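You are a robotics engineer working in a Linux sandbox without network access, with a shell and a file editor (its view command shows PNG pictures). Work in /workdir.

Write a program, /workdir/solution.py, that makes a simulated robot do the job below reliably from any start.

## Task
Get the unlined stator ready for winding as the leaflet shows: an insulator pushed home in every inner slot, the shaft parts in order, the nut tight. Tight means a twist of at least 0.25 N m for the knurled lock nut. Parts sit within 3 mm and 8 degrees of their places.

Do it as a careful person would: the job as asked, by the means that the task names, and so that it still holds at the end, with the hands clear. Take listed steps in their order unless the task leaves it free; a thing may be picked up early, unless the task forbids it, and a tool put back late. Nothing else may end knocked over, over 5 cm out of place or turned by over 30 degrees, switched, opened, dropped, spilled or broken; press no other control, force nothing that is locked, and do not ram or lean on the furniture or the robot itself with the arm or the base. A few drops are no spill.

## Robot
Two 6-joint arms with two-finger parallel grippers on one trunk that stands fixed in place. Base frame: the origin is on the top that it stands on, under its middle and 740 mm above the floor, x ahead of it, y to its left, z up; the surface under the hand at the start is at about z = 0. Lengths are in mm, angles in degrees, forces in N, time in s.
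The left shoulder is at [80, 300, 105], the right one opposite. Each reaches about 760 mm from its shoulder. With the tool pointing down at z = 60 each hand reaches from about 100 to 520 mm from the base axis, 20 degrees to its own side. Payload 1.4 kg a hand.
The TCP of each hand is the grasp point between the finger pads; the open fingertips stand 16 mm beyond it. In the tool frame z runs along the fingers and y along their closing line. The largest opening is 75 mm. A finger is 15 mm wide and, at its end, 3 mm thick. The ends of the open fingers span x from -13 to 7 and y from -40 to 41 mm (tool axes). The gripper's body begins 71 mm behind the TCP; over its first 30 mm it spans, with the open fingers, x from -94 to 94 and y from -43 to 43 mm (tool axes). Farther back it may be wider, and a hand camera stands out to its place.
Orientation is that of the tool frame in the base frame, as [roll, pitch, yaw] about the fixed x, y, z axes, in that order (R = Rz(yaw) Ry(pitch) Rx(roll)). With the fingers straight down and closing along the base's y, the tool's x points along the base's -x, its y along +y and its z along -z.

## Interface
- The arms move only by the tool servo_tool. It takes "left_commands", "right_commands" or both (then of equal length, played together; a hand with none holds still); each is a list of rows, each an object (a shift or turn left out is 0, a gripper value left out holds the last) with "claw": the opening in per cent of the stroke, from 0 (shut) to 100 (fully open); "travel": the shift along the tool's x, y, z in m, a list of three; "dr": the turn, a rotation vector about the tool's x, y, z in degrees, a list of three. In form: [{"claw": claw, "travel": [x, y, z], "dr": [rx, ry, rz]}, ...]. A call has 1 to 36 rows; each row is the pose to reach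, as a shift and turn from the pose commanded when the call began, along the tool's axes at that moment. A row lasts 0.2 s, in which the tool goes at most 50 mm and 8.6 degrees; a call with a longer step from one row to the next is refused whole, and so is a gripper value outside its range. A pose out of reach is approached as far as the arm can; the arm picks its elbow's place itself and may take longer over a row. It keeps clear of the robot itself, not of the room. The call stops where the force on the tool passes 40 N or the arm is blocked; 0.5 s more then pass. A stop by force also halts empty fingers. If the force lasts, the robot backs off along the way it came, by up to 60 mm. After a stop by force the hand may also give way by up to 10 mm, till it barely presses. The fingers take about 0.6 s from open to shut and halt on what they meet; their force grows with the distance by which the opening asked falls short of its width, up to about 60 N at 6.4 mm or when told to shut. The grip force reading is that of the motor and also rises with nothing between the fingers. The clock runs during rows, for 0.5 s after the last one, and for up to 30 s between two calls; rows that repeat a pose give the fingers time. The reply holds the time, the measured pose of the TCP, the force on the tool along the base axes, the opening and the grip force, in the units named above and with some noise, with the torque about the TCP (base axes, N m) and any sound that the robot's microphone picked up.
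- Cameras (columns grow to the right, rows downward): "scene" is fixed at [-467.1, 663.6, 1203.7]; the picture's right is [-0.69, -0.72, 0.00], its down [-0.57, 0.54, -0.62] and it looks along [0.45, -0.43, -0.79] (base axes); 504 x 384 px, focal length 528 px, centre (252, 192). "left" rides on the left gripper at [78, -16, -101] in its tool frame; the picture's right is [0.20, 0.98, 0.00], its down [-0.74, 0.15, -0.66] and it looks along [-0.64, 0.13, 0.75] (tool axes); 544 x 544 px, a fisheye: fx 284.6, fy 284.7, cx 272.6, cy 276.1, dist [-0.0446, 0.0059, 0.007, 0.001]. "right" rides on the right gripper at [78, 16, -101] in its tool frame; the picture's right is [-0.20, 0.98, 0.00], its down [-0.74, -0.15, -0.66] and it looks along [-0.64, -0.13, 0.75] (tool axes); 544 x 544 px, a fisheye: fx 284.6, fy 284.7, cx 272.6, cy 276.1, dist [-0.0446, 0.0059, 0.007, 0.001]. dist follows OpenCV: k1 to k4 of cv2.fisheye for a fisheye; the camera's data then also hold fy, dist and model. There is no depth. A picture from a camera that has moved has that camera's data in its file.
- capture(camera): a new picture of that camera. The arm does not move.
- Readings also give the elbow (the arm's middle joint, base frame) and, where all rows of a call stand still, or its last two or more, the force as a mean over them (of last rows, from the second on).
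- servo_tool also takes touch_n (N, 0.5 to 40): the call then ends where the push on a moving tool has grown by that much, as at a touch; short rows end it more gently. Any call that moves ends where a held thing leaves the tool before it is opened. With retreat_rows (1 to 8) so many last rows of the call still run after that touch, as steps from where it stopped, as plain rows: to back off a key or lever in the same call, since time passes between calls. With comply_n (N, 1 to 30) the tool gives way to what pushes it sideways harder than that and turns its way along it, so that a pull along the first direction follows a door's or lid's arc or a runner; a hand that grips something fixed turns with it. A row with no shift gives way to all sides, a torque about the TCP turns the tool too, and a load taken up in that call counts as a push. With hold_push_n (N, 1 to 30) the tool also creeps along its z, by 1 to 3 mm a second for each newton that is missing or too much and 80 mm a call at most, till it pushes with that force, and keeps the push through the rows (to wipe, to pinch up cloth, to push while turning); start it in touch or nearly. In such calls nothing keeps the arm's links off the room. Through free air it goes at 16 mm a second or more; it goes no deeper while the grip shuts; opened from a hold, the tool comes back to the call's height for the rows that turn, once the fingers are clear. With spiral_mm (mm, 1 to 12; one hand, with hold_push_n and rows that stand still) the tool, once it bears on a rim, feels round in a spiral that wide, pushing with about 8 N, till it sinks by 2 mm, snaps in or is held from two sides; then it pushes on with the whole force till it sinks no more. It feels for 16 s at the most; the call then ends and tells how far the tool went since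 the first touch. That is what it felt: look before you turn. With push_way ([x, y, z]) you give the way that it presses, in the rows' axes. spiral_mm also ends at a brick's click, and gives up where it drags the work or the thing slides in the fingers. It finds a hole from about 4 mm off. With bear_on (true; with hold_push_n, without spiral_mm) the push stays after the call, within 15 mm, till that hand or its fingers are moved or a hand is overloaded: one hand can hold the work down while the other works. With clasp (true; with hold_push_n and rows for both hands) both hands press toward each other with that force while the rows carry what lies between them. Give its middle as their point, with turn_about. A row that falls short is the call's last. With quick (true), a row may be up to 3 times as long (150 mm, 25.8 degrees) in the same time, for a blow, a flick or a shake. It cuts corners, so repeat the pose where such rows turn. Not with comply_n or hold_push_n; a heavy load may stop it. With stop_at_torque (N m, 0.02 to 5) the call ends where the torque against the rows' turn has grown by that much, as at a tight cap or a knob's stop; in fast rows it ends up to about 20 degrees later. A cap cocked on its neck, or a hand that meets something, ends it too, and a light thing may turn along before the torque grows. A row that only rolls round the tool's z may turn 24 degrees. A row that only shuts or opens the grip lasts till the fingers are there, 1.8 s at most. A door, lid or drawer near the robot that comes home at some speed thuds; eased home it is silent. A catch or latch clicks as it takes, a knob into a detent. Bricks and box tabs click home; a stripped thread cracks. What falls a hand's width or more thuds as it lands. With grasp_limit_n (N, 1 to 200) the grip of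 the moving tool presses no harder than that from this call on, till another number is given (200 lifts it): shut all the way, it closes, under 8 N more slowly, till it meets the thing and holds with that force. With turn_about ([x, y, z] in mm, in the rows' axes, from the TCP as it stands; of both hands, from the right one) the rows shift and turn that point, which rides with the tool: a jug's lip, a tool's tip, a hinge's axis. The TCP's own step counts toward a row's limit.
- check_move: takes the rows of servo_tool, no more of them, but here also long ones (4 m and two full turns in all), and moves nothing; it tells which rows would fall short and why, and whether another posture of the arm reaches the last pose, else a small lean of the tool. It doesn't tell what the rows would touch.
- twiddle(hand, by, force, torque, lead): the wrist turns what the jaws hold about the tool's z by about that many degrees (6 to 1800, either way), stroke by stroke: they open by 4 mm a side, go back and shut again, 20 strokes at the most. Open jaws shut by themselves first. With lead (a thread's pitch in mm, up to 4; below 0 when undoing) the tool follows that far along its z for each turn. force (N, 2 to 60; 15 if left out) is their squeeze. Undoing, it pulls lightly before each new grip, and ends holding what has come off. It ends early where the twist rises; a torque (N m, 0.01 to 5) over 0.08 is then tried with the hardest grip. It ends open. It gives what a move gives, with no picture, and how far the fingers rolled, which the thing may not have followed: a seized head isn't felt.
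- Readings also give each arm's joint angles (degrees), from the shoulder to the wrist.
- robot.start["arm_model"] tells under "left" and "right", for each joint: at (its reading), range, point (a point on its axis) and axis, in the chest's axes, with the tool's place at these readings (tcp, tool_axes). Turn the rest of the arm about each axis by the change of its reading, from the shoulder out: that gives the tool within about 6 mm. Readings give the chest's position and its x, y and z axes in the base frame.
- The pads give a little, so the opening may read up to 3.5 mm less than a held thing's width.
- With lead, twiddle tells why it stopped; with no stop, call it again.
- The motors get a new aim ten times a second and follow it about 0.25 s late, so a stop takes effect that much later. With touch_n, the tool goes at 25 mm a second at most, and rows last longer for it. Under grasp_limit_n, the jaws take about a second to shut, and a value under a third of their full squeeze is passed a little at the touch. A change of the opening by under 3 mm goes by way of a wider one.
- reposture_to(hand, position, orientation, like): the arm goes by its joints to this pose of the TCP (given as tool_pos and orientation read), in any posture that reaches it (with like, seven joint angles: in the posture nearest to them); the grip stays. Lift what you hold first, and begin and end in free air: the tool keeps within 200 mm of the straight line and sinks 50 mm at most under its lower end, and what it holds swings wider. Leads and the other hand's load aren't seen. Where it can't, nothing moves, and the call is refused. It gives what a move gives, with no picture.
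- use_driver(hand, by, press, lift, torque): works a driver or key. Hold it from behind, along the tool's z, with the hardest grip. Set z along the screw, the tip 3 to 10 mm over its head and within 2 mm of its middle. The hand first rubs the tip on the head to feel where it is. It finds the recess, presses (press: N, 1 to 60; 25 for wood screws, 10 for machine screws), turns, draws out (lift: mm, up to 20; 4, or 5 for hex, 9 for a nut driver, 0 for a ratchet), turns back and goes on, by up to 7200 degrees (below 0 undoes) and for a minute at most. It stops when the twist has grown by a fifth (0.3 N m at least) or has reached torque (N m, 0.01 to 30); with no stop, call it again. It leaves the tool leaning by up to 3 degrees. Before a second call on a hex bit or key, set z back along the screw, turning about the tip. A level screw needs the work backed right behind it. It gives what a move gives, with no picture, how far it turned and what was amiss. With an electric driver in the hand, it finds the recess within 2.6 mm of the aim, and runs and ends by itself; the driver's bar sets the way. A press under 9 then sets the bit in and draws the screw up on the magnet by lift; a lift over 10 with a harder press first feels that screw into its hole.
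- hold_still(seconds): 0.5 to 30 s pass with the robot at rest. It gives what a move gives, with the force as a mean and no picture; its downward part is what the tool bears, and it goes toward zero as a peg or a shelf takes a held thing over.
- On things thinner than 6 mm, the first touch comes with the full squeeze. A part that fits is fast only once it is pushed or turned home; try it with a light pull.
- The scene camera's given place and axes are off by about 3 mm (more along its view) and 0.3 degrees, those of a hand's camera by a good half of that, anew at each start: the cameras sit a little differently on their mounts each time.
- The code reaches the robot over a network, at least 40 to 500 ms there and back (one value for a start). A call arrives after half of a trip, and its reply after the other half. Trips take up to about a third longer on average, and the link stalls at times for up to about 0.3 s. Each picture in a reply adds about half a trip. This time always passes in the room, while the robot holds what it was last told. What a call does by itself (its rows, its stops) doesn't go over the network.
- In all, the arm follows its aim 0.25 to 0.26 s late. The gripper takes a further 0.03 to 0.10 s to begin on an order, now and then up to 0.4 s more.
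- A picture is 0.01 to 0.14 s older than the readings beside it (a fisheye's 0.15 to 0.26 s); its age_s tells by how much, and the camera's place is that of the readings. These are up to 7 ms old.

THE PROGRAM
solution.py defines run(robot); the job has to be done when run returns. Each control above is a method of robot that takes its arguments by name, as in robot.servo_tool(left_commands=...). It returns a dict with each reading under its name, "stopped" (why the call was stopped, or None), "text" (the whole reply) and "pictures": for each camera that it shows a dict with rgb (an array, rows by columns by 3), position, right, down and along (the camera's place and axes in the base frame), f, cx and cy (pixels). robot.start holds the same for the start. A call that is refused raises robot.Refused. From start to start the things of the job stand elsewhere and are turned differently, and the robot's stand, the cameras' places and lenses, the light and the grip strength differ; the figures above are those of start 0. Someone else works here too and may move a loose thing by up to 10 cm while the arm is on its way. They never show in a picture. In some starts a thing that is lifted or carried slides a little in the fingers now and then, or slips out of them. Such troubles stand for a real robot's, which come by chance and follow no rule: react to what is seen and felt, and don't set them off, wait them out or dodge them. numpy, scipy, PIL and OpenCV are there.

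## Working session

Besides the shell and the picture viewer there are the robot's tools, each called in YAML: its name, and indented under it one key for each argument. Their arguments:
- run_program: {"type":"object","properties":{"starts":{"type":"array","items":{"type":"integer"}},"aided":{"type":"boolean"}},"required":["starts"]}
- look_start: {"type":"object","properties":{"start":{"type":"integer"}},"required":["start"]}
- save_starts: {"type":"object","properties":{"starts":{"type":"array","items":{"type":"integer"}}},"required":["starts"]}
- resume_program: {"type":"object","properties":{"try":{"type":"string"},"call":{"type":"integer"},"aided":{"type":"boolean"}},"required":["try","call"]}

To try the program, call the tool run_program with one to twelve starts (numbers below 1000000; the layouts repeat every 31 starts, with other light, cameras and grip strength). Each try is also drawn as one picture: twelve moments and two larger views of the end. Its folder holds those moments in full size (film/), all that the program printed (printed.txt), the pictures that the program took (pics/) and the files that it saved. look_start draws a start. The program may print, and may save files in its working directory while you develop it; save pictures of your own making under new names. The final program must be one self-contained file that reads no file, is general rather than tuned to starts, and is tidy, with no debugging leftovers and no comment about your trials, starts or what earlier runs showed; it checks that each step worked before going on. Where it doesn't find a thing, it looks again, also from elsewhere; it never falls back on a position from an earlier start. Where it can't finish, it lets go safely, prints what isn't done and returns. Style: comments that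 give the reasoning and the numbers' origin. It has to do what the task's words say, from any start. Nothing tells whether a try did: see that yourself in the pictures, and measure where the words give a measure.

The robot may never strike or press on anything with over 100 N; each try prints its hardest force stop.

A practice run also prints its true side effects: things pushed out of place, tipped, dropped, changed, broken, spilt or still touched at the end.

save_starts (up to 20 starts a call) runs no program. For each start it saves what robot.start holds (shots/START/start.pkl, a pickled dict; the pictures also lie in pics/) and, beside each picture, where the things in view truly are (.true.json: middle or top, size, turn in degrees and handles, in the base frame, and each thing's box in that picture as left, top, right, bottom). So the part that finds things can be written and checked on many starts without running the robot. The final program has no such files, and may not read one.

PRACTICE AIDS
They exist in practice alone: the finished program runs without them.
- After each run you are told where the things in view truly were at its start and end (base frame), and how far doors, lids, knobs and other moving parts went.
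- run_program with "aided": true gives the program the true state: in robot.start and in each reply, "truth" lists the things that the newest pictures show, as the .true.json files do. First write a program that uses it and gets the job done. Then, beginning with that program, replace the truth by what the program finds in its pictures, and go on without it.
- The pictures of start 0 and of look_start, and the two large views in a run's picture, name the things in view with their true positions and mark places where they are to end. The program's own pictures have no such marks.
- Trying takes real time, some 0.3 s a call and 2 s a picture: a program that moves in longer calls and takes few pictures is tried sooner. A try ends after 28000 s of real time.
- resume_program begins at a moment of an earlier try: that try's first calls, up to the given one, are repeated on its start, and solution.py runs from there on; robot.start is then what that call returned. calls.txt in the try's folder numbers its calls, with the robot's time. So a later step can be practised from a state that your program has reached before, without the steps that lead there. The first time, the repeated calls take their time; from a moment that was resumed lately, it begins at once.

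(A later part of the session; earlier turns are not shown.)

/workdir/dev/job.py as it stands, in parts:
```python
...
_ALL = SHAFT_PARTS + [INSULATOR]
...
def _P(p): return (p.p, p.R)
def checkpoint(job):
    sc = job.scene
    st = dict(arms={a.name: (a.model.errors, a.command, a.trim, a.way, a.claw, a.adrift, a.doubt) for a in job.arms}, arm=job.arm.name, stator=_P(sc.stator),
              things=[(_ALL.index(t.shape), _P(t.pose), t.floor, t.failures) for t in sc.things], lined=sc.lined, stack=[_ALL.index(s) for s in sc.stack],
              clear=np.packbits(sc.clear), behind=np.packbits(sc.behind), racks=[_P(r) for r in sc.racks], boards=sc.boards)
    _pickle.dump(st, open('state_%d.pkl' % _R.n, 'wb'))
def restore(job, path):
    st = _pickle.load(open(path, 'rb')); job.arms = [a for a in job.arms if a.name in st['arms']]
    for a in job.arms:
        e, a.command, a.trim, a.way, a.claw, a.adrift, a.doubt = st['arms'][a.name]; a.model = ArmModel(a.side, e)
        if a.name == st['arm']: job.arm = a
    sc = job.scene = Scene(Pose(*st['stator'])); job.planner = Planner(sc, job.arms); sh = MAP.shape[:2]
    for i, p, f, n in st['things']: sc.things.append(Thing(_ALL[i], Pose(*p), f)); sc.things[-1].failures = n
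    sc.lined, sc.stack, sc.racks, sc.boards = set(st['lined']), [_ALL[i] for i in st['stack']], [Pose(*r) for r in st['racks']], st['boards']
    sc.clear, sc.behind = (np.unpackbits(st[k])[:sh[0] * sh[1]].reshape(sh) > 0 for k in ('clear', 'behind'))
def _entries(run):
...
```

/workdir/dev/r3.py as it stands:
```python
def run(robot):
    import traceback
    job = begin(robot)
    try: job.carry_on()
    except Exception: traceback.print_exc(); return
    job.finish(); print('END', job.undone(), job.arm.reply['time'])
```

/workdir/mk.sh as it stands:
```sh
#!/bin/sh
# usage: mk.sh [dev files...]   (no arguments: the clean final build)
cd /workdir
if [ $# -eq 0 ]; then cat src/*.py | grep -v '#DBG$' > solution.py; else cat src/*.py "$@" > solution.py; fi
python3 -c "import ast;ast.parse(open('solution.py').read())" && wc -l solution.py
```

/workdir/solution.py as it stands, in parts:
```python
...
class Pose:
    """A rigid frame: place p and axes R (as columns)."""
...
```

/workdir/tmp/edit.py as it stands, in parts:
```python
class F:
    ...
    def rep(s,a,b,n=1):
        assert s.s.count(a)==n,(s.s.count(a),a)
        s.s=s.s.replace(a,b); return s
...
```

```bash
cd /workdir && cat src/h_plan.py
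```

```text
# ---------------------------------------------------------------- planning

FINGERTIP = block((-9, 4), (0,), (16,))
# What the robot keeps a hand away from on its own arm, as fitted to check_move's answers: the foot
# and the shoulder's drum, which turn with the first joint, and the upper arm.
HOUSING = np.concatenate([polar(49.0, np.arange(-90, 91, 12.0)) - z * UP for z in (45, 57, 69)]
                         + [polar(r, np.arange(-90, 121, 15.0))[:, [0, 2, 1]] + [20, y, 0]
                            for r, y in ((43, -21), (43, -7), (43, 7), (43, 21), (28, -21), (28, 21))])
UPPER_ARM = np.r_[block((25,), (-30, -15, 0, 15, 30), range(8, 270, 12)), block((10, -5), (-30, 30), range(8, 270, 12))]
PARKED_ARM = column(62, -100, 300, 10)
TILT, SLIDE = 11.0, 6.0                         # how a part is tilted and set off as it feels for its hole
INSERT_DEPTH = 10.0                             # deeper, the fingertips would be among the other cuffs
HOVER = 35.0                                    # from here the camera sees a held part over the shaft's top
ASLANT = 3.0                                    # the cost of a grasp in which the part may turn
NUT_GRIP_LEVEL = 156.0                          # fingertips here hold the nut over all of its way down


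def turned(pose, yaw):
    return pose * Pose([0, 0, 0], rot_z(yaw))


def clearance(arm, angles, opening, cloud, load=None):
    """The least gap in mm between the hand, with its load, and these points, its own arm or the bench.

    The fingertips themselves may come down to the bench.
    """
    tool, body, gap = arm.place(angles), hand(arm.side, round(opening)), 99.0

    def near(points):
        return points[(abs(points - [5, 0, -75]) < [135, 95, 155]).all(1)]

    if norm((tool.p - shoulder(arm.side))[:2]) < 280:
        # The robot goes by its readings, and its margin leaves about 6 mm for their errors.
        q = angles - arm.model.errors[OFFSET]
        own = Pose(shoulder(arm.side), rot_z(-arm.side * q[0])).out(np.r_[HOUSING, UPPER_ARM @ rot_y(q[1]).T + [20, 0, 0]])
        gap = min(body.gap(near(forward(arm.side, q).into(own))), body.gap(near(tool.into(own))) + 6)
    if norm((tool.p - shoulder(-arm.side))[:2]) < 320:
        cloud = np.r_[cloud, PARKED_ARM + shoulder(-arm.side)]
    # The forearm, about 64 mm wide, has to pass the mast.
    foot, reach = shoulder(arm.side)[:2], tool.out([-44, 0, -166])[:2] - shoulder(arm.side)[:2]
    gap = min(gap, norm(foot + np.clip(-foot @ reach / (reach @ reach), 0, 1) * reach) - 56)
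    points = near(tool.into(cloud))
    bench = tool.out(body.corners[body.corners[:, 2] < 10])[:, 2].min()
    return min(gap, body.gap(points), bench, 99.0 if load is None else load.gap(points))


def raised(arm, tool, height):
    """Joint angles that put the tool this much higher, pitched outward as far as the reach asks."""
    out = heading(tool.p - shoulder(arm.side))
    for pitch in [0] + list(range(3, 60, 3)):
        for pulled_in in (0, 1.5 * pitch):
            R = rot_z(out) @ rot_y(-pitch) @ rot_z(-out) @ tool.R
            angles = arm.solve(Pose(tool.p + height * UP - polar(pulled_in, out), R))
            if arm.room(angles) > 1:
                return angles
    return None


def overlook(arm, tool, opening, cloud):
    """Joint angles over a grasp from which the camera looks down on the part, as steeply as there is room."""
    lean = math.degrees(math.asin(-tool.R[2, 0]))
    for back in np.arange(lean - 10, 0, -8):
        angles = raised(arm, tool * Pose(PINCH, rot_y(back)) * Pose(-PINCH), 45)
        if angles is not None and clearance(arm, angles, opening, cloud) > 12:
            return angles
    return raised(arm, tool, 45)


def route(arm, goal, cloud, load=None):
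    """Corners of a way to these joint angles that keeps well clear of all, or None.

    The hand goes up from where it is, across, and down; the lowest such way with room is taken.
    """
    start, opening = arm.angles, max(arm.opening, arm.claw)
    lowest = FINGERTIP if load is None else load.corners

    def gap(angles):
        return min(clearance(arm, angles, opening, cloud, load), arm.place(angles).out(lowest)[:, 2].min())

    def climb(angles, level):
        tool = arm.place(angles)
        count = math.ceil((level - tool.p[2]) / 50)
        steps = [raised(arm, tool, (level - tool.p[2]) * (i + 1) / count) for i in range(count)]
        return [angles] + [step for step in steps if step is not None]

    def shortfall(corners, need):
        return max([need - gap(q) for a, b in zip(corners, corners[1:]) for q in arm.between(a, b, 14, 5)], default=0)

    best = 9.0, None
    ends = [min(12.0, gap(angles) - 1) for angles in (start, goal)]
    for level in (0, 110, 150, 205, 245):
        up, down = climb(start, level), climb(goal, level)[::-1]
        tight = max(shortfall(up, ends[0]), shortfall(down, ends[1]), 0)
        middle = (up[-1] + down[0]) / 2
        for across in ([], [np.r_[middle[0], PARK[1:4], middle[4:]]]):
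            # The arm trails its command and cuts corners by up to 15 mm.
            short = max(2 * tight, shortfall([up[-1]] + across + [down[0]], 20.0 if level else max(12.0, min(ends))) / 2)
            if short < best[0]:
                best = short, up[1:] + across + down
            if short <= 0:
                return best[1]
    return best[1]


class Grasp:
    """A way to hold a part: the tool's pose in the part's frame, with what the jaws then span."""

    def __init__(self, shape, rest, yaw, lean, point, cost, fits=False, tip_height=None):
        """For the part resting with these axes, pinch this point of it with the hand turned by yaw and
        leaning to its camera's side. Only a grasp that fits leaves the part free to go to its place."""
        R, point = rot_z(yaw) @ rot_y(-lean) @ DOWN, rest @ point
        if tip_height is not None:
            point[2] = (shape.corners @ rest[2]).min() + tip_height - ((FINGERTIP - PINCH) @ R[2]).min()
        across = shape.corners @ rest.T @ R[:, 1]
        point += R[:, 1] * ((across.max() + across.min()) / 2 - point @ R[:, 1])
        self.tool = Pose([0, 0, 0], rest.T) * Pose(point - R @ PINCH, R)
        self.width, self.cost, self.fits = np.ptp(across), cost, fits
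        self.opening = min(75.0, self.width + 14)


@functools.cache
def grasps(shape):
    level, found = np.eye(3), []
    if shape is INSULATOR:
        # Best by the wide end of the cuff, with the camera toward the shaft. On the near side of the stator
        # the wrist can't turn so far. There the broad backs of the fingers clear the shaft at a lean of 34
        # degrees, and their thick roots, with the cuff held by its two ends, at a lean of -24 degrees.
        for yaw, twist, lean in itertools.product((0, 180), (0, 13, -13), (5, 10, 0, 18, 34, -12, -24, -33)):
            found.append(Grasp(shape, level, yaw + twist, lean, [0, 0, 28.5], 0.02 * (abs(lean - 8) + abs(twist)), True))
        for yaw, twist, lean in itertools.product((90, 270), (0, 20, -20), (0, 18, 34, -12, -24, -33)):
            found.append(Grasp(shape, level, yaw + twist, lean, [-4.4, 0, 28], 0.4 + 0.02 * (abs(lean) + abs(twist)), lean < 0))
        # Gripped aslant, it may turn in the jaws, so that is only for getting it out of a tight spot.
        for yaw, lean in itertools.product((45, 135, 225, 315), (0, -12, -24, -33)):
            found.append(Grasp(shape, level, yaw, lean, [-4.4, 0, 28], ASLANT))
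    else:
        # The guard is held high, so that the fingertips stay above the cuffs until it is centred.
        tip_height = 5.5 if shape is GUARD else max(2.0, shape.height - 13)
        for lean in (12, 16, 20, 28, 8, 4, 0, 36, -12, -24, -33):
            found.append(Grasp(shape, level, 0, lean, [0, 0, 0], 0.02 * abs(lean - 12), True, tip_height))
    for rest in shape.rests[1:4]:
        cuff = heading(rest[:, 2]) + 180
        # Leaning by 42.5 degrees the camera just clears the bench, and so do the fingers' backs
        # once the part has been turned upright.
        for turn, end in ((0, max(shape.height - 6, shape.middle[2])), (180, 6.0))[:1 + (shape is INSULATOR)]:
            found.append(Grasp(shape, rest, cuff + turn, 42.5, [shape.middle[0], 0, end], 0.5, tip_height=0.5))
        for turn, lean in itertools.product((0, 180, 90, 270), (0, 25, -20, 38)):
            found.append(Grasp(shape, rest, cuff + turn, lean, shape.middle, 0.5 + 0.02 * abs(lean) + turn % 180 / 180, tip_height=1.0))
    return found


def twins(shape, pose):
    """The poses in which a part looks the same as in this one."""
    if shape is INSULATOR:
        return [pose]
    ends = [Pose([0, 0, 0])] + [Pose(shape.height * UP, rot_x(180))] * int(pose.R[2, 2] < 0.9)
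    return [pose * end * Pose([0, 0, 0], rot_z(k * SLOT_STEP)) for end in ends for k in range(SLOTS)]


def tilted(shape, mouth, tilt, slide, depth):
    """A part at the mouth of its slot or at the shaft's top, with its toe down and this deep, and drawn
    back by slide from what the toe is to meet. The toe is an insulator's narrow end, or a bore's edge."""
    toe, back = (-14.8, 1) if shape is INSULATOR else (-SHAFT_RADIUS, -0.5)
    R = rot_y(-tilt)
    return mouth * Pose([toe + back * slide, 0, -depth] - R @ [toe, 0, 0], R)


class Step:
    """Take a thing with this arm and grasp to a slot (its number), the shaft (None) or a pose on the bench."""

    def __init__(self, thing, arm, grasp, target):
        self.thing, self.arm, self.grasp, self.target = thing, arm, grasp, target
        self.tool, self.tries = grasp.tool, 0          # the tool in the part's frame, as last seen

    @property
    def hold(self):
        return self.arm, self.grasp

    @property
    def load(self):
        """A box round the held part, in the tool frame."""
        corners = self.thing.shape.corners
        return Solids([self.tool.into(block(*zip(corners.min(0), corners.max(0))))])


class Planner:
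    """Chooses arm, grasp and slot. A hold is a pair of arm and grasp; costs are small where all has room."""

    def __init__(self, scene, arms):
        self.scene, self.arms = scene, arms
        self.tables, self.failed = {}, collections.Counter()
        self.daring = 0.0                  # mm taken off the gap asked for round a part in a tight spot

    def ease(self, arm, tools, opening, cloud, room=4.0, gap=2.5):
        """The cost of going through these tool poses, or None if the arm can't."""
        postures = []
        for tool in tools:
            postures.append(arm.solve(tool))
            if arm.room(postures[-1]) < room:
                return None
        gaps = []
        for angles in postures:
            gaps.append(clearance(arm, angles, opening, cloud))
            if gaps[-1] < gap:
                return None
        # With the elbow under 55 degrees the arm is nearly straight, and comes to rest less exactly.
        return 0.2 * max(0.0, 10 - min(gaps)) + 0.03 * max(0.0, 15 - min(map(arm.room, postures))) \
            + 0.04 * max(0.0, 55 - postures[0][2])

    def way_out(self, shape, pose, floor):
        """The first part of the lift: straight up, but aslant from under the stator's rim."""
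        off = pose.out(shape.middle) - self.scene.stator.p
        under = floor == 0 and norm(off[:2]) < CORE_RADIUS + shape.radius + 14
        return 24 * UP + polar(16.0 * under, heading(off))

    def on_bench(self, hold, shape, pose, floor, cloud, room=3.0, gap=2.5):
        """The cheapest way for a hold to take up or put down a resting part, as (cost, tool), or None."""
        (arm, grasp), options = hold, []
        for twin in twins(shape, pose):
            tool = twin * grasp.tool
            # The jaws have to close level, on a hand that leans by 45 degrees at most.
            if abs(tool.R[2, 1]) < 0.09 and tool.R[2, 2] < -0.7 and tool.out(FINGERTIP)[:, 2].min() > floor - 1:
                cost = self.ease(arm, [tool, tool.moved(self.way_out(shape, pose, floor))], grasp.opening, cloud, room, gap)
                if cost is not None:
                    options.append((cost + grasp.cost + arm.doubt, tool))
        return min(options, key=lambda option: option[0], default=None)

    def in_slot(self, arm, tool_in_part, k, room=2.0, gap=3.0):
        slot = self.scene.slot(k)
        parts = [tilted(INSULATOR, slot, *way) for way in ((TILT, 0, 3), (0, 0, INSERT_DEPTH + 2), (TILT, SLIDE, -12), (0, 0, -HOVER))]
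        parts += [slot * Pose([0, 0, 0], rot_z(turn)) for turn in (-7, 7)]
        return self.ease(arm, [part * tool_in_part for part in parts], 22, self.scene.fixtures(), room, gap)

    def on_shaft(self, arm, tool_in_part, shape, turns):
        """The cost of threading a part on the shaft, for each of these turns that works."""
        seat, cloud, costs = self.scene.seat(shape), self.scene.fixtures(), {}
        for turn in turns:
            part = seat * Pose([0, 0, 0], rot_z(turn))
            tools = [part.moved((z - seat.p[2]) * UP) * tool_in_part for z in (SHAFT_TOP + 20, SHAFT_TOP - 8, seat.p[2])]
            cost = self.ease(arm, tools, 2 * shape.radius + 4, cloud, 2.0, 2.0)
            if cost is not None:
                costs[turn] = cost
        return costs

    def stroke(self, arm, tool_in_part, level):
        """The longest run of turns about the shaft, clockwise and 6 degrees apart, that a hand on the nut
        can go through with the nut's foot at that level. A nearly straight elbow (14 degrees) is too slack."""
        cloud, runs = self.scene.fixtures(), [[]]
        behind = heading(shoulder(arm.side) - self.scene.stator.p) - heading(self.scene.stator.R[:, 0])
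        for turn in behind - np.arange(0, 360, 6.0):
            tool = turned(self.scene.stator, turn).moved(level * UP) * tool_in_part
            if self.ease(arm, [tool], 48, cloud, 4.0) is not None and arm.solve(tool)[2] > 42:
                runs[-1].append(turn)
            else:
                runs.append([])
        return max(runs, key=len)

    def nut_hold(self, last_arm):
        """The arm, the grasp and the turns that give the longest strokes on the nut."""
        options = []
        for arm, lean in itertools.product(self.arms, (8, 14, 20, 28, 36)):
            tool = Grasp(NUT, np.eye(3), 0, lean, [0, 0, 0], 0, tip_height=0.0).tool
            turns = self.stroke(arm, tool, NUT_GRIP_LEVEL)
            options.append((len(turns) - 0.15 * lean + 2 * (arm is last_arm), arm, tool, turns))
        return max(options, key=lambda option: option[0])[1:]

    def goals(self, shape, places=None):
        """For each hold that can bring such a part to a place, by default a free one, the cost for each place."""
        key = shape, self.scene.stator
        if key not in self.tables:
            table = {}
            for arm, grasp in itertools.product(self.arms, grasps(shape)):
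                if grasp.fits and shape is INSULATOR:
                    costs = {k: self.in_slot(arm, grasp.tool, k) for k in range(SLOTS)}
                    table[arm, grasp] = {k: cost for k, cost in costs.items() if cost is not None}
                elif grasp.fits:
                    costs = self.on_shaft(arm, grasp.tool, shape, np.arange(SLOTS) * SLOT_STEP)
                    # The nut needs room for its strokes, too.
                    table[arm, grasp] = {None: min(costs.values()) + (8 if shape is NUT else 1) / len(costs)} if costs else {}
            self.tables[key] = table
        places = places or {None, *range(SLOTS)} - self.scene.lined
        table = {hold: {k: cost + hold[0].doubt + self.failed[hold, k] for k, cost in costs.items() if k in places}
                 for hold, costs in self.tables[key].items()}
        return {hold: costs for hold, costs in table.items() if costs}

    def pickups(self, thing, holds):
        cloud = self.scene.obstacles(thing)
        ways = {hold: self.on_bench(hold, thing.shape, thing.pose, thing.floor, cloud, 3.0, 2.5 - self.daring) for hold in holds}
        return {hold: way[0] + self.failed[thing, hold] for hold, way in ways.items() if way is not None}

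    def direct(self, things, last_arm):
        """The best step that brings one of these things straight to its place, or None.

        Things and places are matched as a whole, so that few are left for which a regrasp is needed.
        """
        goals = self.goals(things[0].shape)
        places = list({k for costs in goals.values() for k in costs})
        none = 20.0
        costs, holds = np.full((len(things), len(places)), none), {}
        for i, thing in enumerate(things):
            for hold, cost in self.pickups(thing, goals).items():
                for j, k in enumerate(places):
                    if cost + goals[hold].get(k, none) < costs[i, j]:
                        costs[i, j], holds[i, j] = cost + goals[hold][k], hold
        pairs = [pair for pair in zip(*linear_sum_assignment(costs)) if pair in holds]
        if not pairs:
            return None
        i, j = min(pairs, key=lambda pair: costs[pair] + 1.5 * (holds[pair][0] is not last_arm) + 2 * things[pair[0]].failures)
        return Step(things[i], *holds[i, j], places[j])

    def stages(self, thing):
        """Poses on free spots of the bench in which the thing can wait for another grasp."""
        shape, upness = thing.shape, thing.pose.R[2, 2]
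        rests = [np.eye(3)] + ([] if upness > 0.9 else [thing.pose.R] if upness > -0.9 else shape.rests[1:3])
        return [shape.resting(rot_z(yaw) @ R, spot, 0.0) for spot in self.scene.free_spots(thing) for R in rests
                for yaw in range(0, 360 if shape is INSULATOR or R[2, 2] < 0.9 else 1, 30)]

    def relay(self, thing, holding=None):
        """The first step of the shortest chain of regrasps that ends with the thing in its place, or None.

        The rest of the chain is kept with the thing, so that the next plan can only be shorter.
        """
        goals, stages, cloud = self.goals(thing.shape), self.stages(thing) + thing.chain, self.scene.obstacles(thing)
        holds = list(itertools.product(self.arms, grasps(thing.shape)))

        @functools.cache
        def cost_at(hold, stage):
            way = self.on_bench(hold, thing.shape, stage, 0.0, cloud, 6.0, 3.5)
            return math.inf if way is None else way[0]

        def cheapest(options):
            return min(options, key=lambda option: option[0], default=(math.inf, None))

        def possible(options):
            return {key: option for key, option in options.items() if option[0] < math.inf}

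        firsts = {holding: 0.0} if holding else self.pickups(thing, holds)
        in_hand = {hold: (cost, []) for hold, cost in firsts.items()}
        for _ in range(3):
            put_down = possible({stage: cheapest((cost + cost_at(hold, stage), chain + [(hold, stage)])
                                                 for hold, (cost, chain) in in_hand.items()) for stage in stages})
            cost, chain = cheapest((cost + cost_at(hold, stage) + min(goals[hold].values()), chain)
                                   for stage, (cost, chain) in put_down.items() for hold in goals)
            if cost < math.inf:
                thing.chain = [stage for _, stage in chain[1:]]
                return Step(thing, *chain[0][0], chain[0][1])
            in_hand = possible({hold: cheapest((cost + cost_at(hold, stage), chain) for stage, (cost, chain) in put_down.items())
                                for hold in holds})
        return None

    def next_step(self, shape, last_arm):
        """The next step for a part of this kind; the gaps asked for are cut only if there is no other."""
        things = sorted((t for t in self.scene.things if t.shape is shape), key=lambda t: (t.failures, not t.upright))
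        for self.daring in (0.0, 2.5, 5.0) if things else ():
            step = self.direct(things, last_arm)
            for thing in things:
                step = step or self.relay(thing)
            if step is not None:
                return step
        return None
```

```bash
cd /workdir && cat src/c_vision.py src/d_parts.py
```

```text
# ------------------------------------------------------------------ vision

class View:
    """A hand-camera picture, with the best estimate of where the camera stood."""

    def __init__(self, picture, arm, stance):
        self.rgb, self.arm, self.stance, self.opening = picture["rgb"], arm, stance, arm.opening
        self.focal = np.array([picture["f"], picture["fy"]])
        self.centre = np.array([picture["cx"], picture["cy"]])
        self.lens = picture["dist"]
        self.pose = stance.camera(arm.model)
        self.eyelets = None            # (indices, pixels) once the stator is found in it

    def bend(self, t):
        k, s = self.lens, t * t
        return 1 + s * (k[0] + s * (k[1] + s * (k[2] + s * k[3])))

    def pixels(self, points, pose=None):
        X = (pose or self.pose).into(points)
        r = np.hypot(X[..., 0], X[..., 1]) + 1e-9
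        t = np.minimum(np.arctan2(r, X[..., 2]), 1.5)
        return X[..., :2] * (t * self.bend(t) / r)[..., None] * self.focal + self.centre

    def rays(self, pixels):
        x = (np.asarray(pixels, float) - self.centre) / self.focal
        t = d = np.linalg.norm(x, axis=-1) + 1e-9
        for _ in range(6):
            t = d / self.bend(t)
        return np.concatenate([x * (np.sin(t) / d)[..., None], np.cos(t)[..., None]], -1) @ self.pose.R.T

    def ground(self, pixels, z):
        """Where these pixels' rays meet the level z."""
        d = self.rays(pixels)
        return self.pose.p + d * ((z - self.pose.p[2]) / np.minimum(d[..., 2], -1e-3))[..., None]

    def shows(self, points, margin=2.5):
        """Which points lie in the picture and are not hidden by the hand."""
        points, seat = np.asarray(points, float), self.arm.model.seat
        uv = self.pixels(points)
        in_tool = seat.out(self.pose.into(points.reshape(-1, 3)))
        hidden = fingers(round(self.opening)).hide(seat.p, in_tool, margin).reshape(points.shape[:-1])
        # The lens lights a circle of 300 px; the wrist fills the picture below row 400.
        return (np.linalg.norm(uv - self.centre, axis=-1) < 294) & (abs(uv - [272, 201]) < [269, 199]).all(-1) & ~hidden

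    def sample(self, image, points):
        uv = self.pixels(points).astype(np.float32)
        flat = uv.reshape(-1, uv.shape[-2], 2) if uv.ndim > 1 else uv.reshape(1, 1, 2)
        return cv2.remap(image, flat, None, cv2.INTER_LINEAR).reshape(uv.shape[:-1] + image.shape[2:])

    def patch(self, image, middle, half, step):
        """The level square round middle, as if seen from straight above (x across, y down)."""
        return self.sample(image, middle + grid(half, step))

    def whiteness(self):
        """Log of the weakest colour: high only on white things, and free of the exposure."""
        return np.log(self.rgb.min(2).astype(np.float32) + 20)


def grid(half, step):
    a = np.arange(-round(half / step), round(half / step) + 1) * step
    x, y = np.meshgrid(a, a)
    return np.stack([x, y, 0 * x], -1)


def summit(score):
    """The best score and its offset in cells from the middle; no offset if it is on the border."""
    i, j = np.unravel_index(score.argmax(), score.shape)
    if not (0 < i < score.shape[0] - 1 and 0 < j < score.shape[1] - 1):
        return float(score[i, j]), None
    return float(score[i, j]), np.array([j + vertex(*score[i, j - 1:j + 2]) - (score.shape[1] - 1) / 2,
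                                         i + vertex(*score[i - 1:i + 2, j]) - (score.shape[0] - 1) / 2, 0])


def vertex(a, b, c):
    """Place of the top of the parabola through three evenly spaced values."""
    return 0.5 * (c - a) / (2 * b - a - c + 1e-9)


def correlate(image, template, mask):
    """Normalised correlation under a mask, damped where the picture is nearly flat."""
    mask = (mask / mask.sum()).astype(np.float32)
    template = template - (template * mask).sum()
    kernel = (template * mask / math.sqrt((template ** 2 * mask).sum())).astype(np.float32)
    image = image - np.float32(image.mean())
    mean = cv2.matchTemplate(image, mask, cv2.TM_CCORR)
    spread = cv2.matchTemplate(image * image, mask, cv2.TM_CCORR) - mean ** 2
    return cv2.matchTemplate(image, kernel, cv2.TM_CCORR) / np.sqrt(np.maximum(spread, 0) + 0.05 ** 2)


def eyelet_score(image, step):
    r = np.linalg.norm(grid(8.0, step), axis=-1)
    return correlate(image, np.exp(-0.5 * ((r - EYELET_RADIUS) / 0.9) ** 2), (r > 2.7) & (r <= 8.0))


def fit_camera(view, stator, indices, pixels):
    """Move the view's pose so that the eyelets fall on their pixels; gives each one's miss."""
    start, points = view.pose, stator.out(EYELETS[indices])
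    fit = least_squares(lambda x: (view.pixels(points, start.nudged(x)) - pixels).ravel(),
                        np.zeros(6), loss="cauchy", f_scale=0.3)
    view.pose = start.nudged(fit.x)
    return np.linalg.norm(fit.fun.reshape(-1, 2), axis=1)


def lock_on_stator(view, stator, reaches=(5.0, 1.5)):
    """Fix the camera's pose from the eyelets, given a pose good to a few millimetres."""
    white, start, step = view.whiteness(), view.pose, 0.4
    for reach in reaches:
        indices, pixels = [], []
        for k, point in enumerate(stator.out(EYELETS)):
            score, offset = summit(eyelet_score(view.patch(white, point, 8.0 + reach, step), step))
            if score > 0.55 and offset is not None:
                indices.append(k)
                pixels.append(view.pixels(point + offset * step))
        if len(indices) < 6:
            view.pose = start
            return False
        indices, pixels = np.array(indices), np.array(pixels)
        good = fit_camera(view, stator, indices, pixels) < 0.5
    if good.sum() < max(6, 0.65 * len(good)):
        view.pose = start
        return False
    view.eyelets = indices[good], pixels[good]
    fit_camera(view, stator, *view.eyelets)
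    return True


def search_stator(view, near=None):
    """Find the circle of 14 eyelets with no good prior. Gives the stator's pose as this view has it.

    If near is given, that pose is kept and the view's pose is fitted to it instead.
    """
    step, half = 1.25, 250.0 if near is None else 150.0
    middle = view.ground([272, 130], EYELET_Z) if near is None else near.p + EYELET_Z * UP
    score = eyelet_score(view.patch(view.whiteness(), middle, half, step), step)
    rows, cols = np.nonzero((score > 0.55) & (score >= cv2.dilate(score, np.ones((9, 9)))))
    if len(rows) < 8:
        return None
    spots = middle[0] + 1j * middle[1] + (cols + 1j * rows - (len(score) - 1) / 2 * (1 + 1j)) * step
    centres = (middle + grid(half - 60, 4.0)).reshape(-1, 3) @ [1, 1j, 0]
    d = (spots[None] - centres[:, None]).astype(np.complex64)
    votes = (np.exp(-((abs(d) - EYELET_CIRCLE) / 9) ** 2 + 1j * SLOTS * np.angle(d))).sum(1)
    best = abs(votes).argmax()
    if abs(votes[best]) < 4.5:
        return None
    yaw = math.degrees(np.angle(votes[best])) / SLOTS
    if near is not None:
        yaw = heading(near.R[:, 0]) + wrap(yaw - heading(near.R[:, 0]), SLOT_STEP)
    stator = Pose([centres[best].real, centres[best].imag, 0], rot_z(yaw))
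    # An arm that is not yet calibrated sees the circle as an ellipse, so match it affinely.
    model, guess = np.c_[EYELETS[:, :2], np.ones(SLOTS)], stator.out(EYELETS) @ [1, 1j, 0]
    for reach in (10, 7, 4):
        gaps = abs(guess[:, None] - spots[None])
        indices = np.nonzero(gaps.min(1) < reach)[0]
        if len(indices) < 8:
            return None
        found = spots[gaps.argmin(1)[indices]]
        guess = model @ np.linalg.lstsq(model[indices], found, rcond=None)[0]
    pixels = view.pixels(np.c_[found.real, found.imag, np.full(len(found), EYELET_Z)])
    start = view.pose
    if near is not None:
        view.pose, stator = near * stator.inv() * view.pose, near
    fit_camera(view, stator, indices, pixels)
    if lock_on_stator(view, stator, (3.0, 1.5)) and len(view.eyelets[0]) >= 8 \
            and view.pose.apart(start)[1] < 12:
        return stator
    view.pose, view.eyelets = start, None
    return None


# ------------------------------------------------------- parts in pictures

def trace(view, pose, corners, count):
    """Points spread evenly round a convex body's outline, their outward normals in the picture,
    and a test for pixels that the body covers."""
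    uv = view.pixels(pose.out(corners))
    loop = cv2.convexHull(uv.astype(np.float32), returnPoints=False)[:, 0]
    after = np.roll(loop, -1)
    sides = uv[after] - uv[loop]
    lengths = np.linalg.norm(sides, axis=1) + 1e-9
    along = (np.arange(count) + 0.5) / count * lengths.sum()
    k = np.searchsorted(np.cumsum(lengths), along)
    share = 1 - (np.cumsum(lengths)[k] - along) / lengths[k]
    normals = sides[:, ::-1] * [1, -1] / lengths[:, None]

    def covers(pixels):
        return ((pixels[:, None] - uv[loop]) * normals).sum(2).max(1) < 0.3

    return corners[loop[k]] + share[:, None] * (corners[after[k]] - corners[loop[k]]), normals[k], covers


def outline(view, shape, pose):
    """The edges that a part shows in a view: points in its frame, and their normals in the picture."""
    traces, edges = [trace(view, pose, solid, 48) for solid in shape.solids], []
    for own in traces:
        shown = np.ones(48, bool)
        for other in traces:
            if other is not own:
                shown &= ~other[2](view.pixels(pose.out(own[0])))
        edges.append((own[0][shown], own[1][shown]))
    sight = pose.into(view.pose.p) - shape.middle
    if abs(sight[2]) > 0.35 * norm(sight):
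        end = (shape.height if sight[2] > 0 else 0) * UP
        bore, normals, _ = trace(view, pose, shape.bore + end, 20 if shape.tint is WHITE else 32)
        edges.append((bore, -normals))
        if shape.tint is not WHITE:
            edges.append(trace(view, pose, circle(shape.radius) + end, 32)[:2])
    return [np.concatenate(column) for column in zip(*edges)]


def open_outline(view, shape, pose, least=0.5):
    """The outline without what the hand or the picture's edge hides; None if too little is left."""
    points, normals = outline(view, shape, pose)
    shown = view.shows(pose.out(points))
    return (points[shown], normals[shown]) if shown.mean() > least else None


def slopes(image, blur):
    image = cv2.GaussianBlur(image, (0, 0), blur)
    return cv2.Sobel(image, -1, 1, 0) / 8, cv2.Sobel(image, -1, 0, 1) / 8


class Edges:
    """The edges in the piece of a picture round a point. A clear one counts for nearly 1.

    An insulator is whiter than all round it, so its edges have a known sign. The rings are shiny
    or dark, and any change of colour counts for them: their edge directions are kept as doubled angles.
    """

    def __init__(self, view, shape, point, blur, reach=20.0):
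        scale = 1.25 * view.focal[0] / norm(point - view.pose.p)
        half = min(260, int(scale * (norm(np.ptp(shape.corners, axis=0)) / 2 + reach)) + 6)
        middle = np.clip(np.round(view.pixels(point)), 0, 543)
        piece = np.log(cv2.getRectSubPix(view.rgb, (2 * half + 1,) * 2, tuple(middle)) + np.float32(12))
        self.corner, self.signed = middle - half, shape.tint is WHITE
        knee = 0.1 / math.hypot(blur, 1.0)
        if self.signed:
            x, y = slopes(piece @ np.float32(shape.tint), blur)
            self.field = -np.dstack([x, y]) / np.sqrt(x * x + y * y + knee ** 2)[..., None]
        else:
            x, y = slopes(piece @ np.float32([[0.4, 1.2, -0.7], [0.4, -1.2, -0.7], [0.2, 0, 1.4]]), blur)
            power = (x * x + y * y).sum(2) + 1e-9
            self.field = (np.dstack([(x * x - y * y).sum(2), 2 * (x * y).sum(2)])
                          / np.sqrt(power * (power + knee ** 2))[..., None])

    def score(self, pixels, normals):
        """The mean match of each row of outline pixels."""
        field = cv2.remap(self.field, (pixels - self.corner).astype(np.float32), None, cv2.INTER_LINEAR)
        x, y = normals.T
        if not self.signed:
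            x, y = x * x - y * y, 2 * x * y
        match = field[..., 0] * x + field[..., 1] * y
        return np.where(match > 0, match * np.sqrt(abs(match)), 0.3 * match).mean(1)


def refine(view, shape, pose, ways, pivot, steps=(1.5, 0.8, 0.8, 0.4, 0.4, 0.2, 0.1), cost=0.0, least=0.5):
    """Slide and turn a pose along these ways (rows of shift and turn about the pivot) to fit best.

    Each unit gone along a way takes cost times its square off the match.
    """
    def moved(x):
        return Pose(pivot).nudged(x @ ways) * Pose(-pivot) * pose

    edges, gone = Edges(view, shape, pose.out(shape.middle), 0.8), np.zeros(len(ways))
    tries = np.array(list(itertools.product((0, -1, 1), repeat=len(ways))))
    for number, step in enumerate(steps):
        if number % 3 == 0:
            shown = open_outline(view, shape, moved(gone), least)
            if shown is None:
                return 0.0, pose
            origin, base = gone, view.pixels(moved(gone).out(shown[0]))
            drifts = np.array([view.pixels(moved(gone + e).out(shown[0])) - base for e in np.eye(len(ways))])
        options = gone + step * tries
        scores = edges.score(base + np.tensordot(options - origin, drifts, 1), shown[1])
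        best = (scores - cost * (options ** 2).sum(1)).argmax()
        gone = options[best]
    return float(scores[best]), moved(gone)


def settle_on_floor(view, shape, pose):
    """Refine the place and the turn of a part that rests on something level."""
    ways = np.array([[1, 0, 0, 0, 0, 0], [0, 1, 0, 0, 0, 0], [0, 0, 0, 0, 0, 4.0]])
    is_round = shape is not INSULATOR and pose.R[2, 2] > 0.9
    return refine(view, shape, pose, ways[:2] if is_round else ways, pose.out(shape.middle))


def best_match(view, shape, poses, reach):
    """Try these poses, each shifted level by up to reach. Gives the best one's match and pose."""
    edges, found = Edges(view, shape, poses[0].out(shape.middle), 1.2, reach + 8), []
    shifts = grid(reach, min(1.5, max(1.0, reach / 7))).reshape(-1, 3)
    for pose in poses:
        shown = open_outline(view, shape, pose)
        if shown is not None:
            middle = pose.out(shape.middle)
            slides = view.pixels(middle + shifts) - view.pixels(middle)
            scores = edges.score(view.pixels(pose.out(shown[0]))[None] + slides[:, None], shown[1])
            found.append((scores.max(), pose.moved(shifts[scores.argmax()])))
    found.sort(key=lambda f: -f[0])
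    return max([settle_on_floor(view, shape, pose) for score, pose in found[:4] if score > 0.8 * found[0][0]],
               key=lambda f: f[0], default=(0.0, poses[0]))


def rest_poses(view, shape, pixel, floor, rests):
    """The ways in which a part whose middle shows at this pixel may rest on that floor."""
    poses = []
    for R in rests:
        height = shape.resting(R, shape.middle, floor).out(shape.middle)[2]
        span = 360 if shape is INSULATOR else 180 if R[2, 2] < 0.9 else 1
        poses += [shape.resting(rot_z(yaw) @ R, view.ground(pixel, height), floor) for yaw in range(0, span, 15)]
    return poses


def rise_over(views, shape, seat, rises):
    """How well these views bear out a part at one of these heights over its seat, and which that is."""
    middle, scores, play = seat.out(shape.middle), [], grid(0.6, 0.6).reshape(-1, 3)
    for view in views:
        shown = open_outline(view, shape, seat)
        if shown is not None:
            places = seat.out(shown[0]) + (np.multiply.outer(rises, UP)[:, None] + play).reshape(-1, 1, 3)
            scores.append(Edges(view, shape, middle, 0.8, 28).score(view.pixels(places), shown[1]).reshape(len(rises), -1))
    if not scores:
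        return 0.0, 0.0
    # The shaft may hide a part from one side, so the worst of several views is left out.
    scores = np.sort(scores, 0)[len(scores) > 2:].mean(0).max(1)
    return float(scores.max()), float(rises[scores.argmax()])


def notch_turn(view, pose):
    """How far the plate's notches are turned from where this pose has them, and how clearly they show."""
    angles = np.arange(0, 360, SLOT_STEP / 8)
    points = pose.out(polar(np.array([[24.5], [25.5], [26.5]]), angles) + PLATE.height * UP)
    shade = -np.log(view.sample(view.rgb, points) + np.float32(12)) @ np.float32(PLATE.tint)
    teeth = (shade.mean(0) * np.exp(1j * np.radians(SLOTS * angles))).reshape(SLOTS, 8).mean(1)
    teeth = teeth[view.shows(points).all(0).reshape(SLOTS, 8).all(1)]
    if len(teeth) < 3:
        return 0.0, 0.0
    votes = (teeth / (abs(teeth) + 0.02)).mean()
    return math.degrees(np.angle(votes)) / SLOTS, abs(votes)
```

```bash
cd /workdir && sed -n 258,280p src/i_job.py && cat tmp/edit.py dev/spy.py dev/load.py && python3 - <<'E'
import sys; sys.path.insert(0,'tmp')
from edit import F
with F('dev/job.py') as f:
    f.rep("things=[(_ALL.index(t.shape), _P(t.pose), t.floor, t.failures) for t in sc.things], lined=sc.lined,",
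          "things=[(_ALL.index(t.shape), _P(t.pose), t.floor, t.failures) for t in sc.things], lined=sc.lined, proud=sc.proud, checked=job.slots_checked, chains=[[_P(c) for c in t.chain] for t in sc.things],")
    f.rep("    sc.clear, sc.behind = (np.unpackbits",
          "    sc.proud, job.slots_checked = set(st.get('proud', ())), st.get('checked', False)\n    for t, c in zip(sc.things, st.get('chains', [])): t.chain = [Pose(*p) for p in c]\n    sc.clear, sc.behind = (np.unpackbits")
E
./mk.sh dev/hooks.py dev/job.py dev/r3.py; python3 -m pyflakes solution.py 2>&1 | head; free -m
```

```text
            raise Mishap(f"there is no room to put the {shape.name} down")
        part = way[1] * step.grasp.tool.inv()
        self.go(raised(arm, way[1], 30))
        if self.holds_well():
            self.sight_load(arm.look())
        tool = part * step.tool
        arm.settle(tool.moved(8 * UP), 10 * UP, 2.0)
        arm.press([tool.moved(h * UP) for h in (5, 2, 0, 0, 0)], [-f * UP for f in (0, 0, 0, 1, 2)], step.tool.into([0, 0, 0]))
        shift = (arm.tool.p - tool.p) * [1, 1, 0]
        log('put down', pose_miss(arm.tool, tool))  #DBG
        arm.press([tool], [0 * UP], PINCH)
        self.let_go(max(step.grasp.opening, arm.opening + 14))
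        step.thing.pose, step.thing.floor = part.moved(shift), floor
        self.scene.things.append(step.thing)
        arm.shift(24 * UP)

    # ---- fitting

    def bear(self, parts, forces, rest=1):
        """Lead the held part through these poses with these forces on its foot. Gives where it gets to."""
        step = self.held
        self.arm.press([part * step.tool for part in parts], forces, step.tool.into([-4, 0, 0]), rest)
        return self.arm.tool * step.tool.inv()
class F:
    def __init__(s,path): s.path='/workdir/'+path; s.s=open(s.path).read()
    def rep(s,a,b,n=1):
        assert s.s.count(a)==n,(s.s.count(a),a)
        s.s=s.s.replace(a,b); return s
    def span(s,a,b,new):
        i=s.s.index(a); j=len(s.s) if b is None else s.s.index(b,i)
        s.s=s.s[:i]+new+s.s[j:]; return s
    def __enter__(s): return s
    def __exit__(s,t,*a):
        if t is None: open(s.path,'w').write(s.s)
import sys,glob,cv2,numpy as np
exec(open('/workdir/dev/load.py').read())
fs=[]
tag=sys.argv[1]
for r in sys.argv[2:]:
    r,*rng=r.split(':'); lo,hi=(int(rng[0]),int(rng[1])) if rng else (0,9999)
    for d in sorted(glob.glob('/workdir/runs/'+r)):
        fs+=[f for f in sorted(glob.glob(d+'/spy_*%s*.jpg'%(tag if tag!='all' else ''))) if lo<=int(f.split('spy_')[1][:4])<=hi]
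print(len(fs)); sheet([cv2.imread(f) for f in fs[:28]],min(7,len(fs)),rgb=False,scale=0.8 if len(fs)>12 else 1)
import pickle,cv2,numpy as np,glob
np.set_printoptions(suppress=True, precision=2, linewidth=170)
def load(run,pics=True):
    if not isinstance(run,str): run=glob.glob('/workdir/runs/%03d_*'%run)[0]
    out=[];f=open(run+'/log.pkl','rb')
    while True:
        try: e=pickle.load(f)
        except EOFError: break
        if pics:
          for c,p in e.get('reply',{}).get('pictures',{}).items(): p['rgb']=np.ascontiguousarray(cv2.imdecode(p['rgb'],1)[:,:,::-1])
        out.append(e)
    return out
def sheet(ims,cols,path='/workdir/tmp/a.png',scale=1,rgb=True):
    ims=[cv2.resize(i,None,fx=scale,fy=scale,interpolation=cv2.INTER_AREA if scale<1 else cv2.INTER_CUBIC) if scale!=1 else i for i in ims]
    ims=[np.dstack([i]*3) if i.ndim==2 else i for i in ims]
    H=max(i.shape[0] for i in ims);W=max(i.shape[1] for i in ims)
    ims=[np.pad(np.clip(i,0,255).astype(np.uint8),((0,H-i.shape[0]),(0,W-i.shape[1]),(0,0))) for i in ims]
    while len(ims)%cols: ims.append(ims[0]*0)
    im=np.vstack([np.hstack(ims[i:i+cols]) for i in range(0,len(ims),cols)])
    cv2.imwrite(path,im[:,:,::-1] if rgb else im)
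2250 solution.py
python3.13: No module named pyflakes
               total        used        free      shared  buff/cache   available
Mem:            3987         272        3794          13          89        3715
Swap:              0           0           0
```

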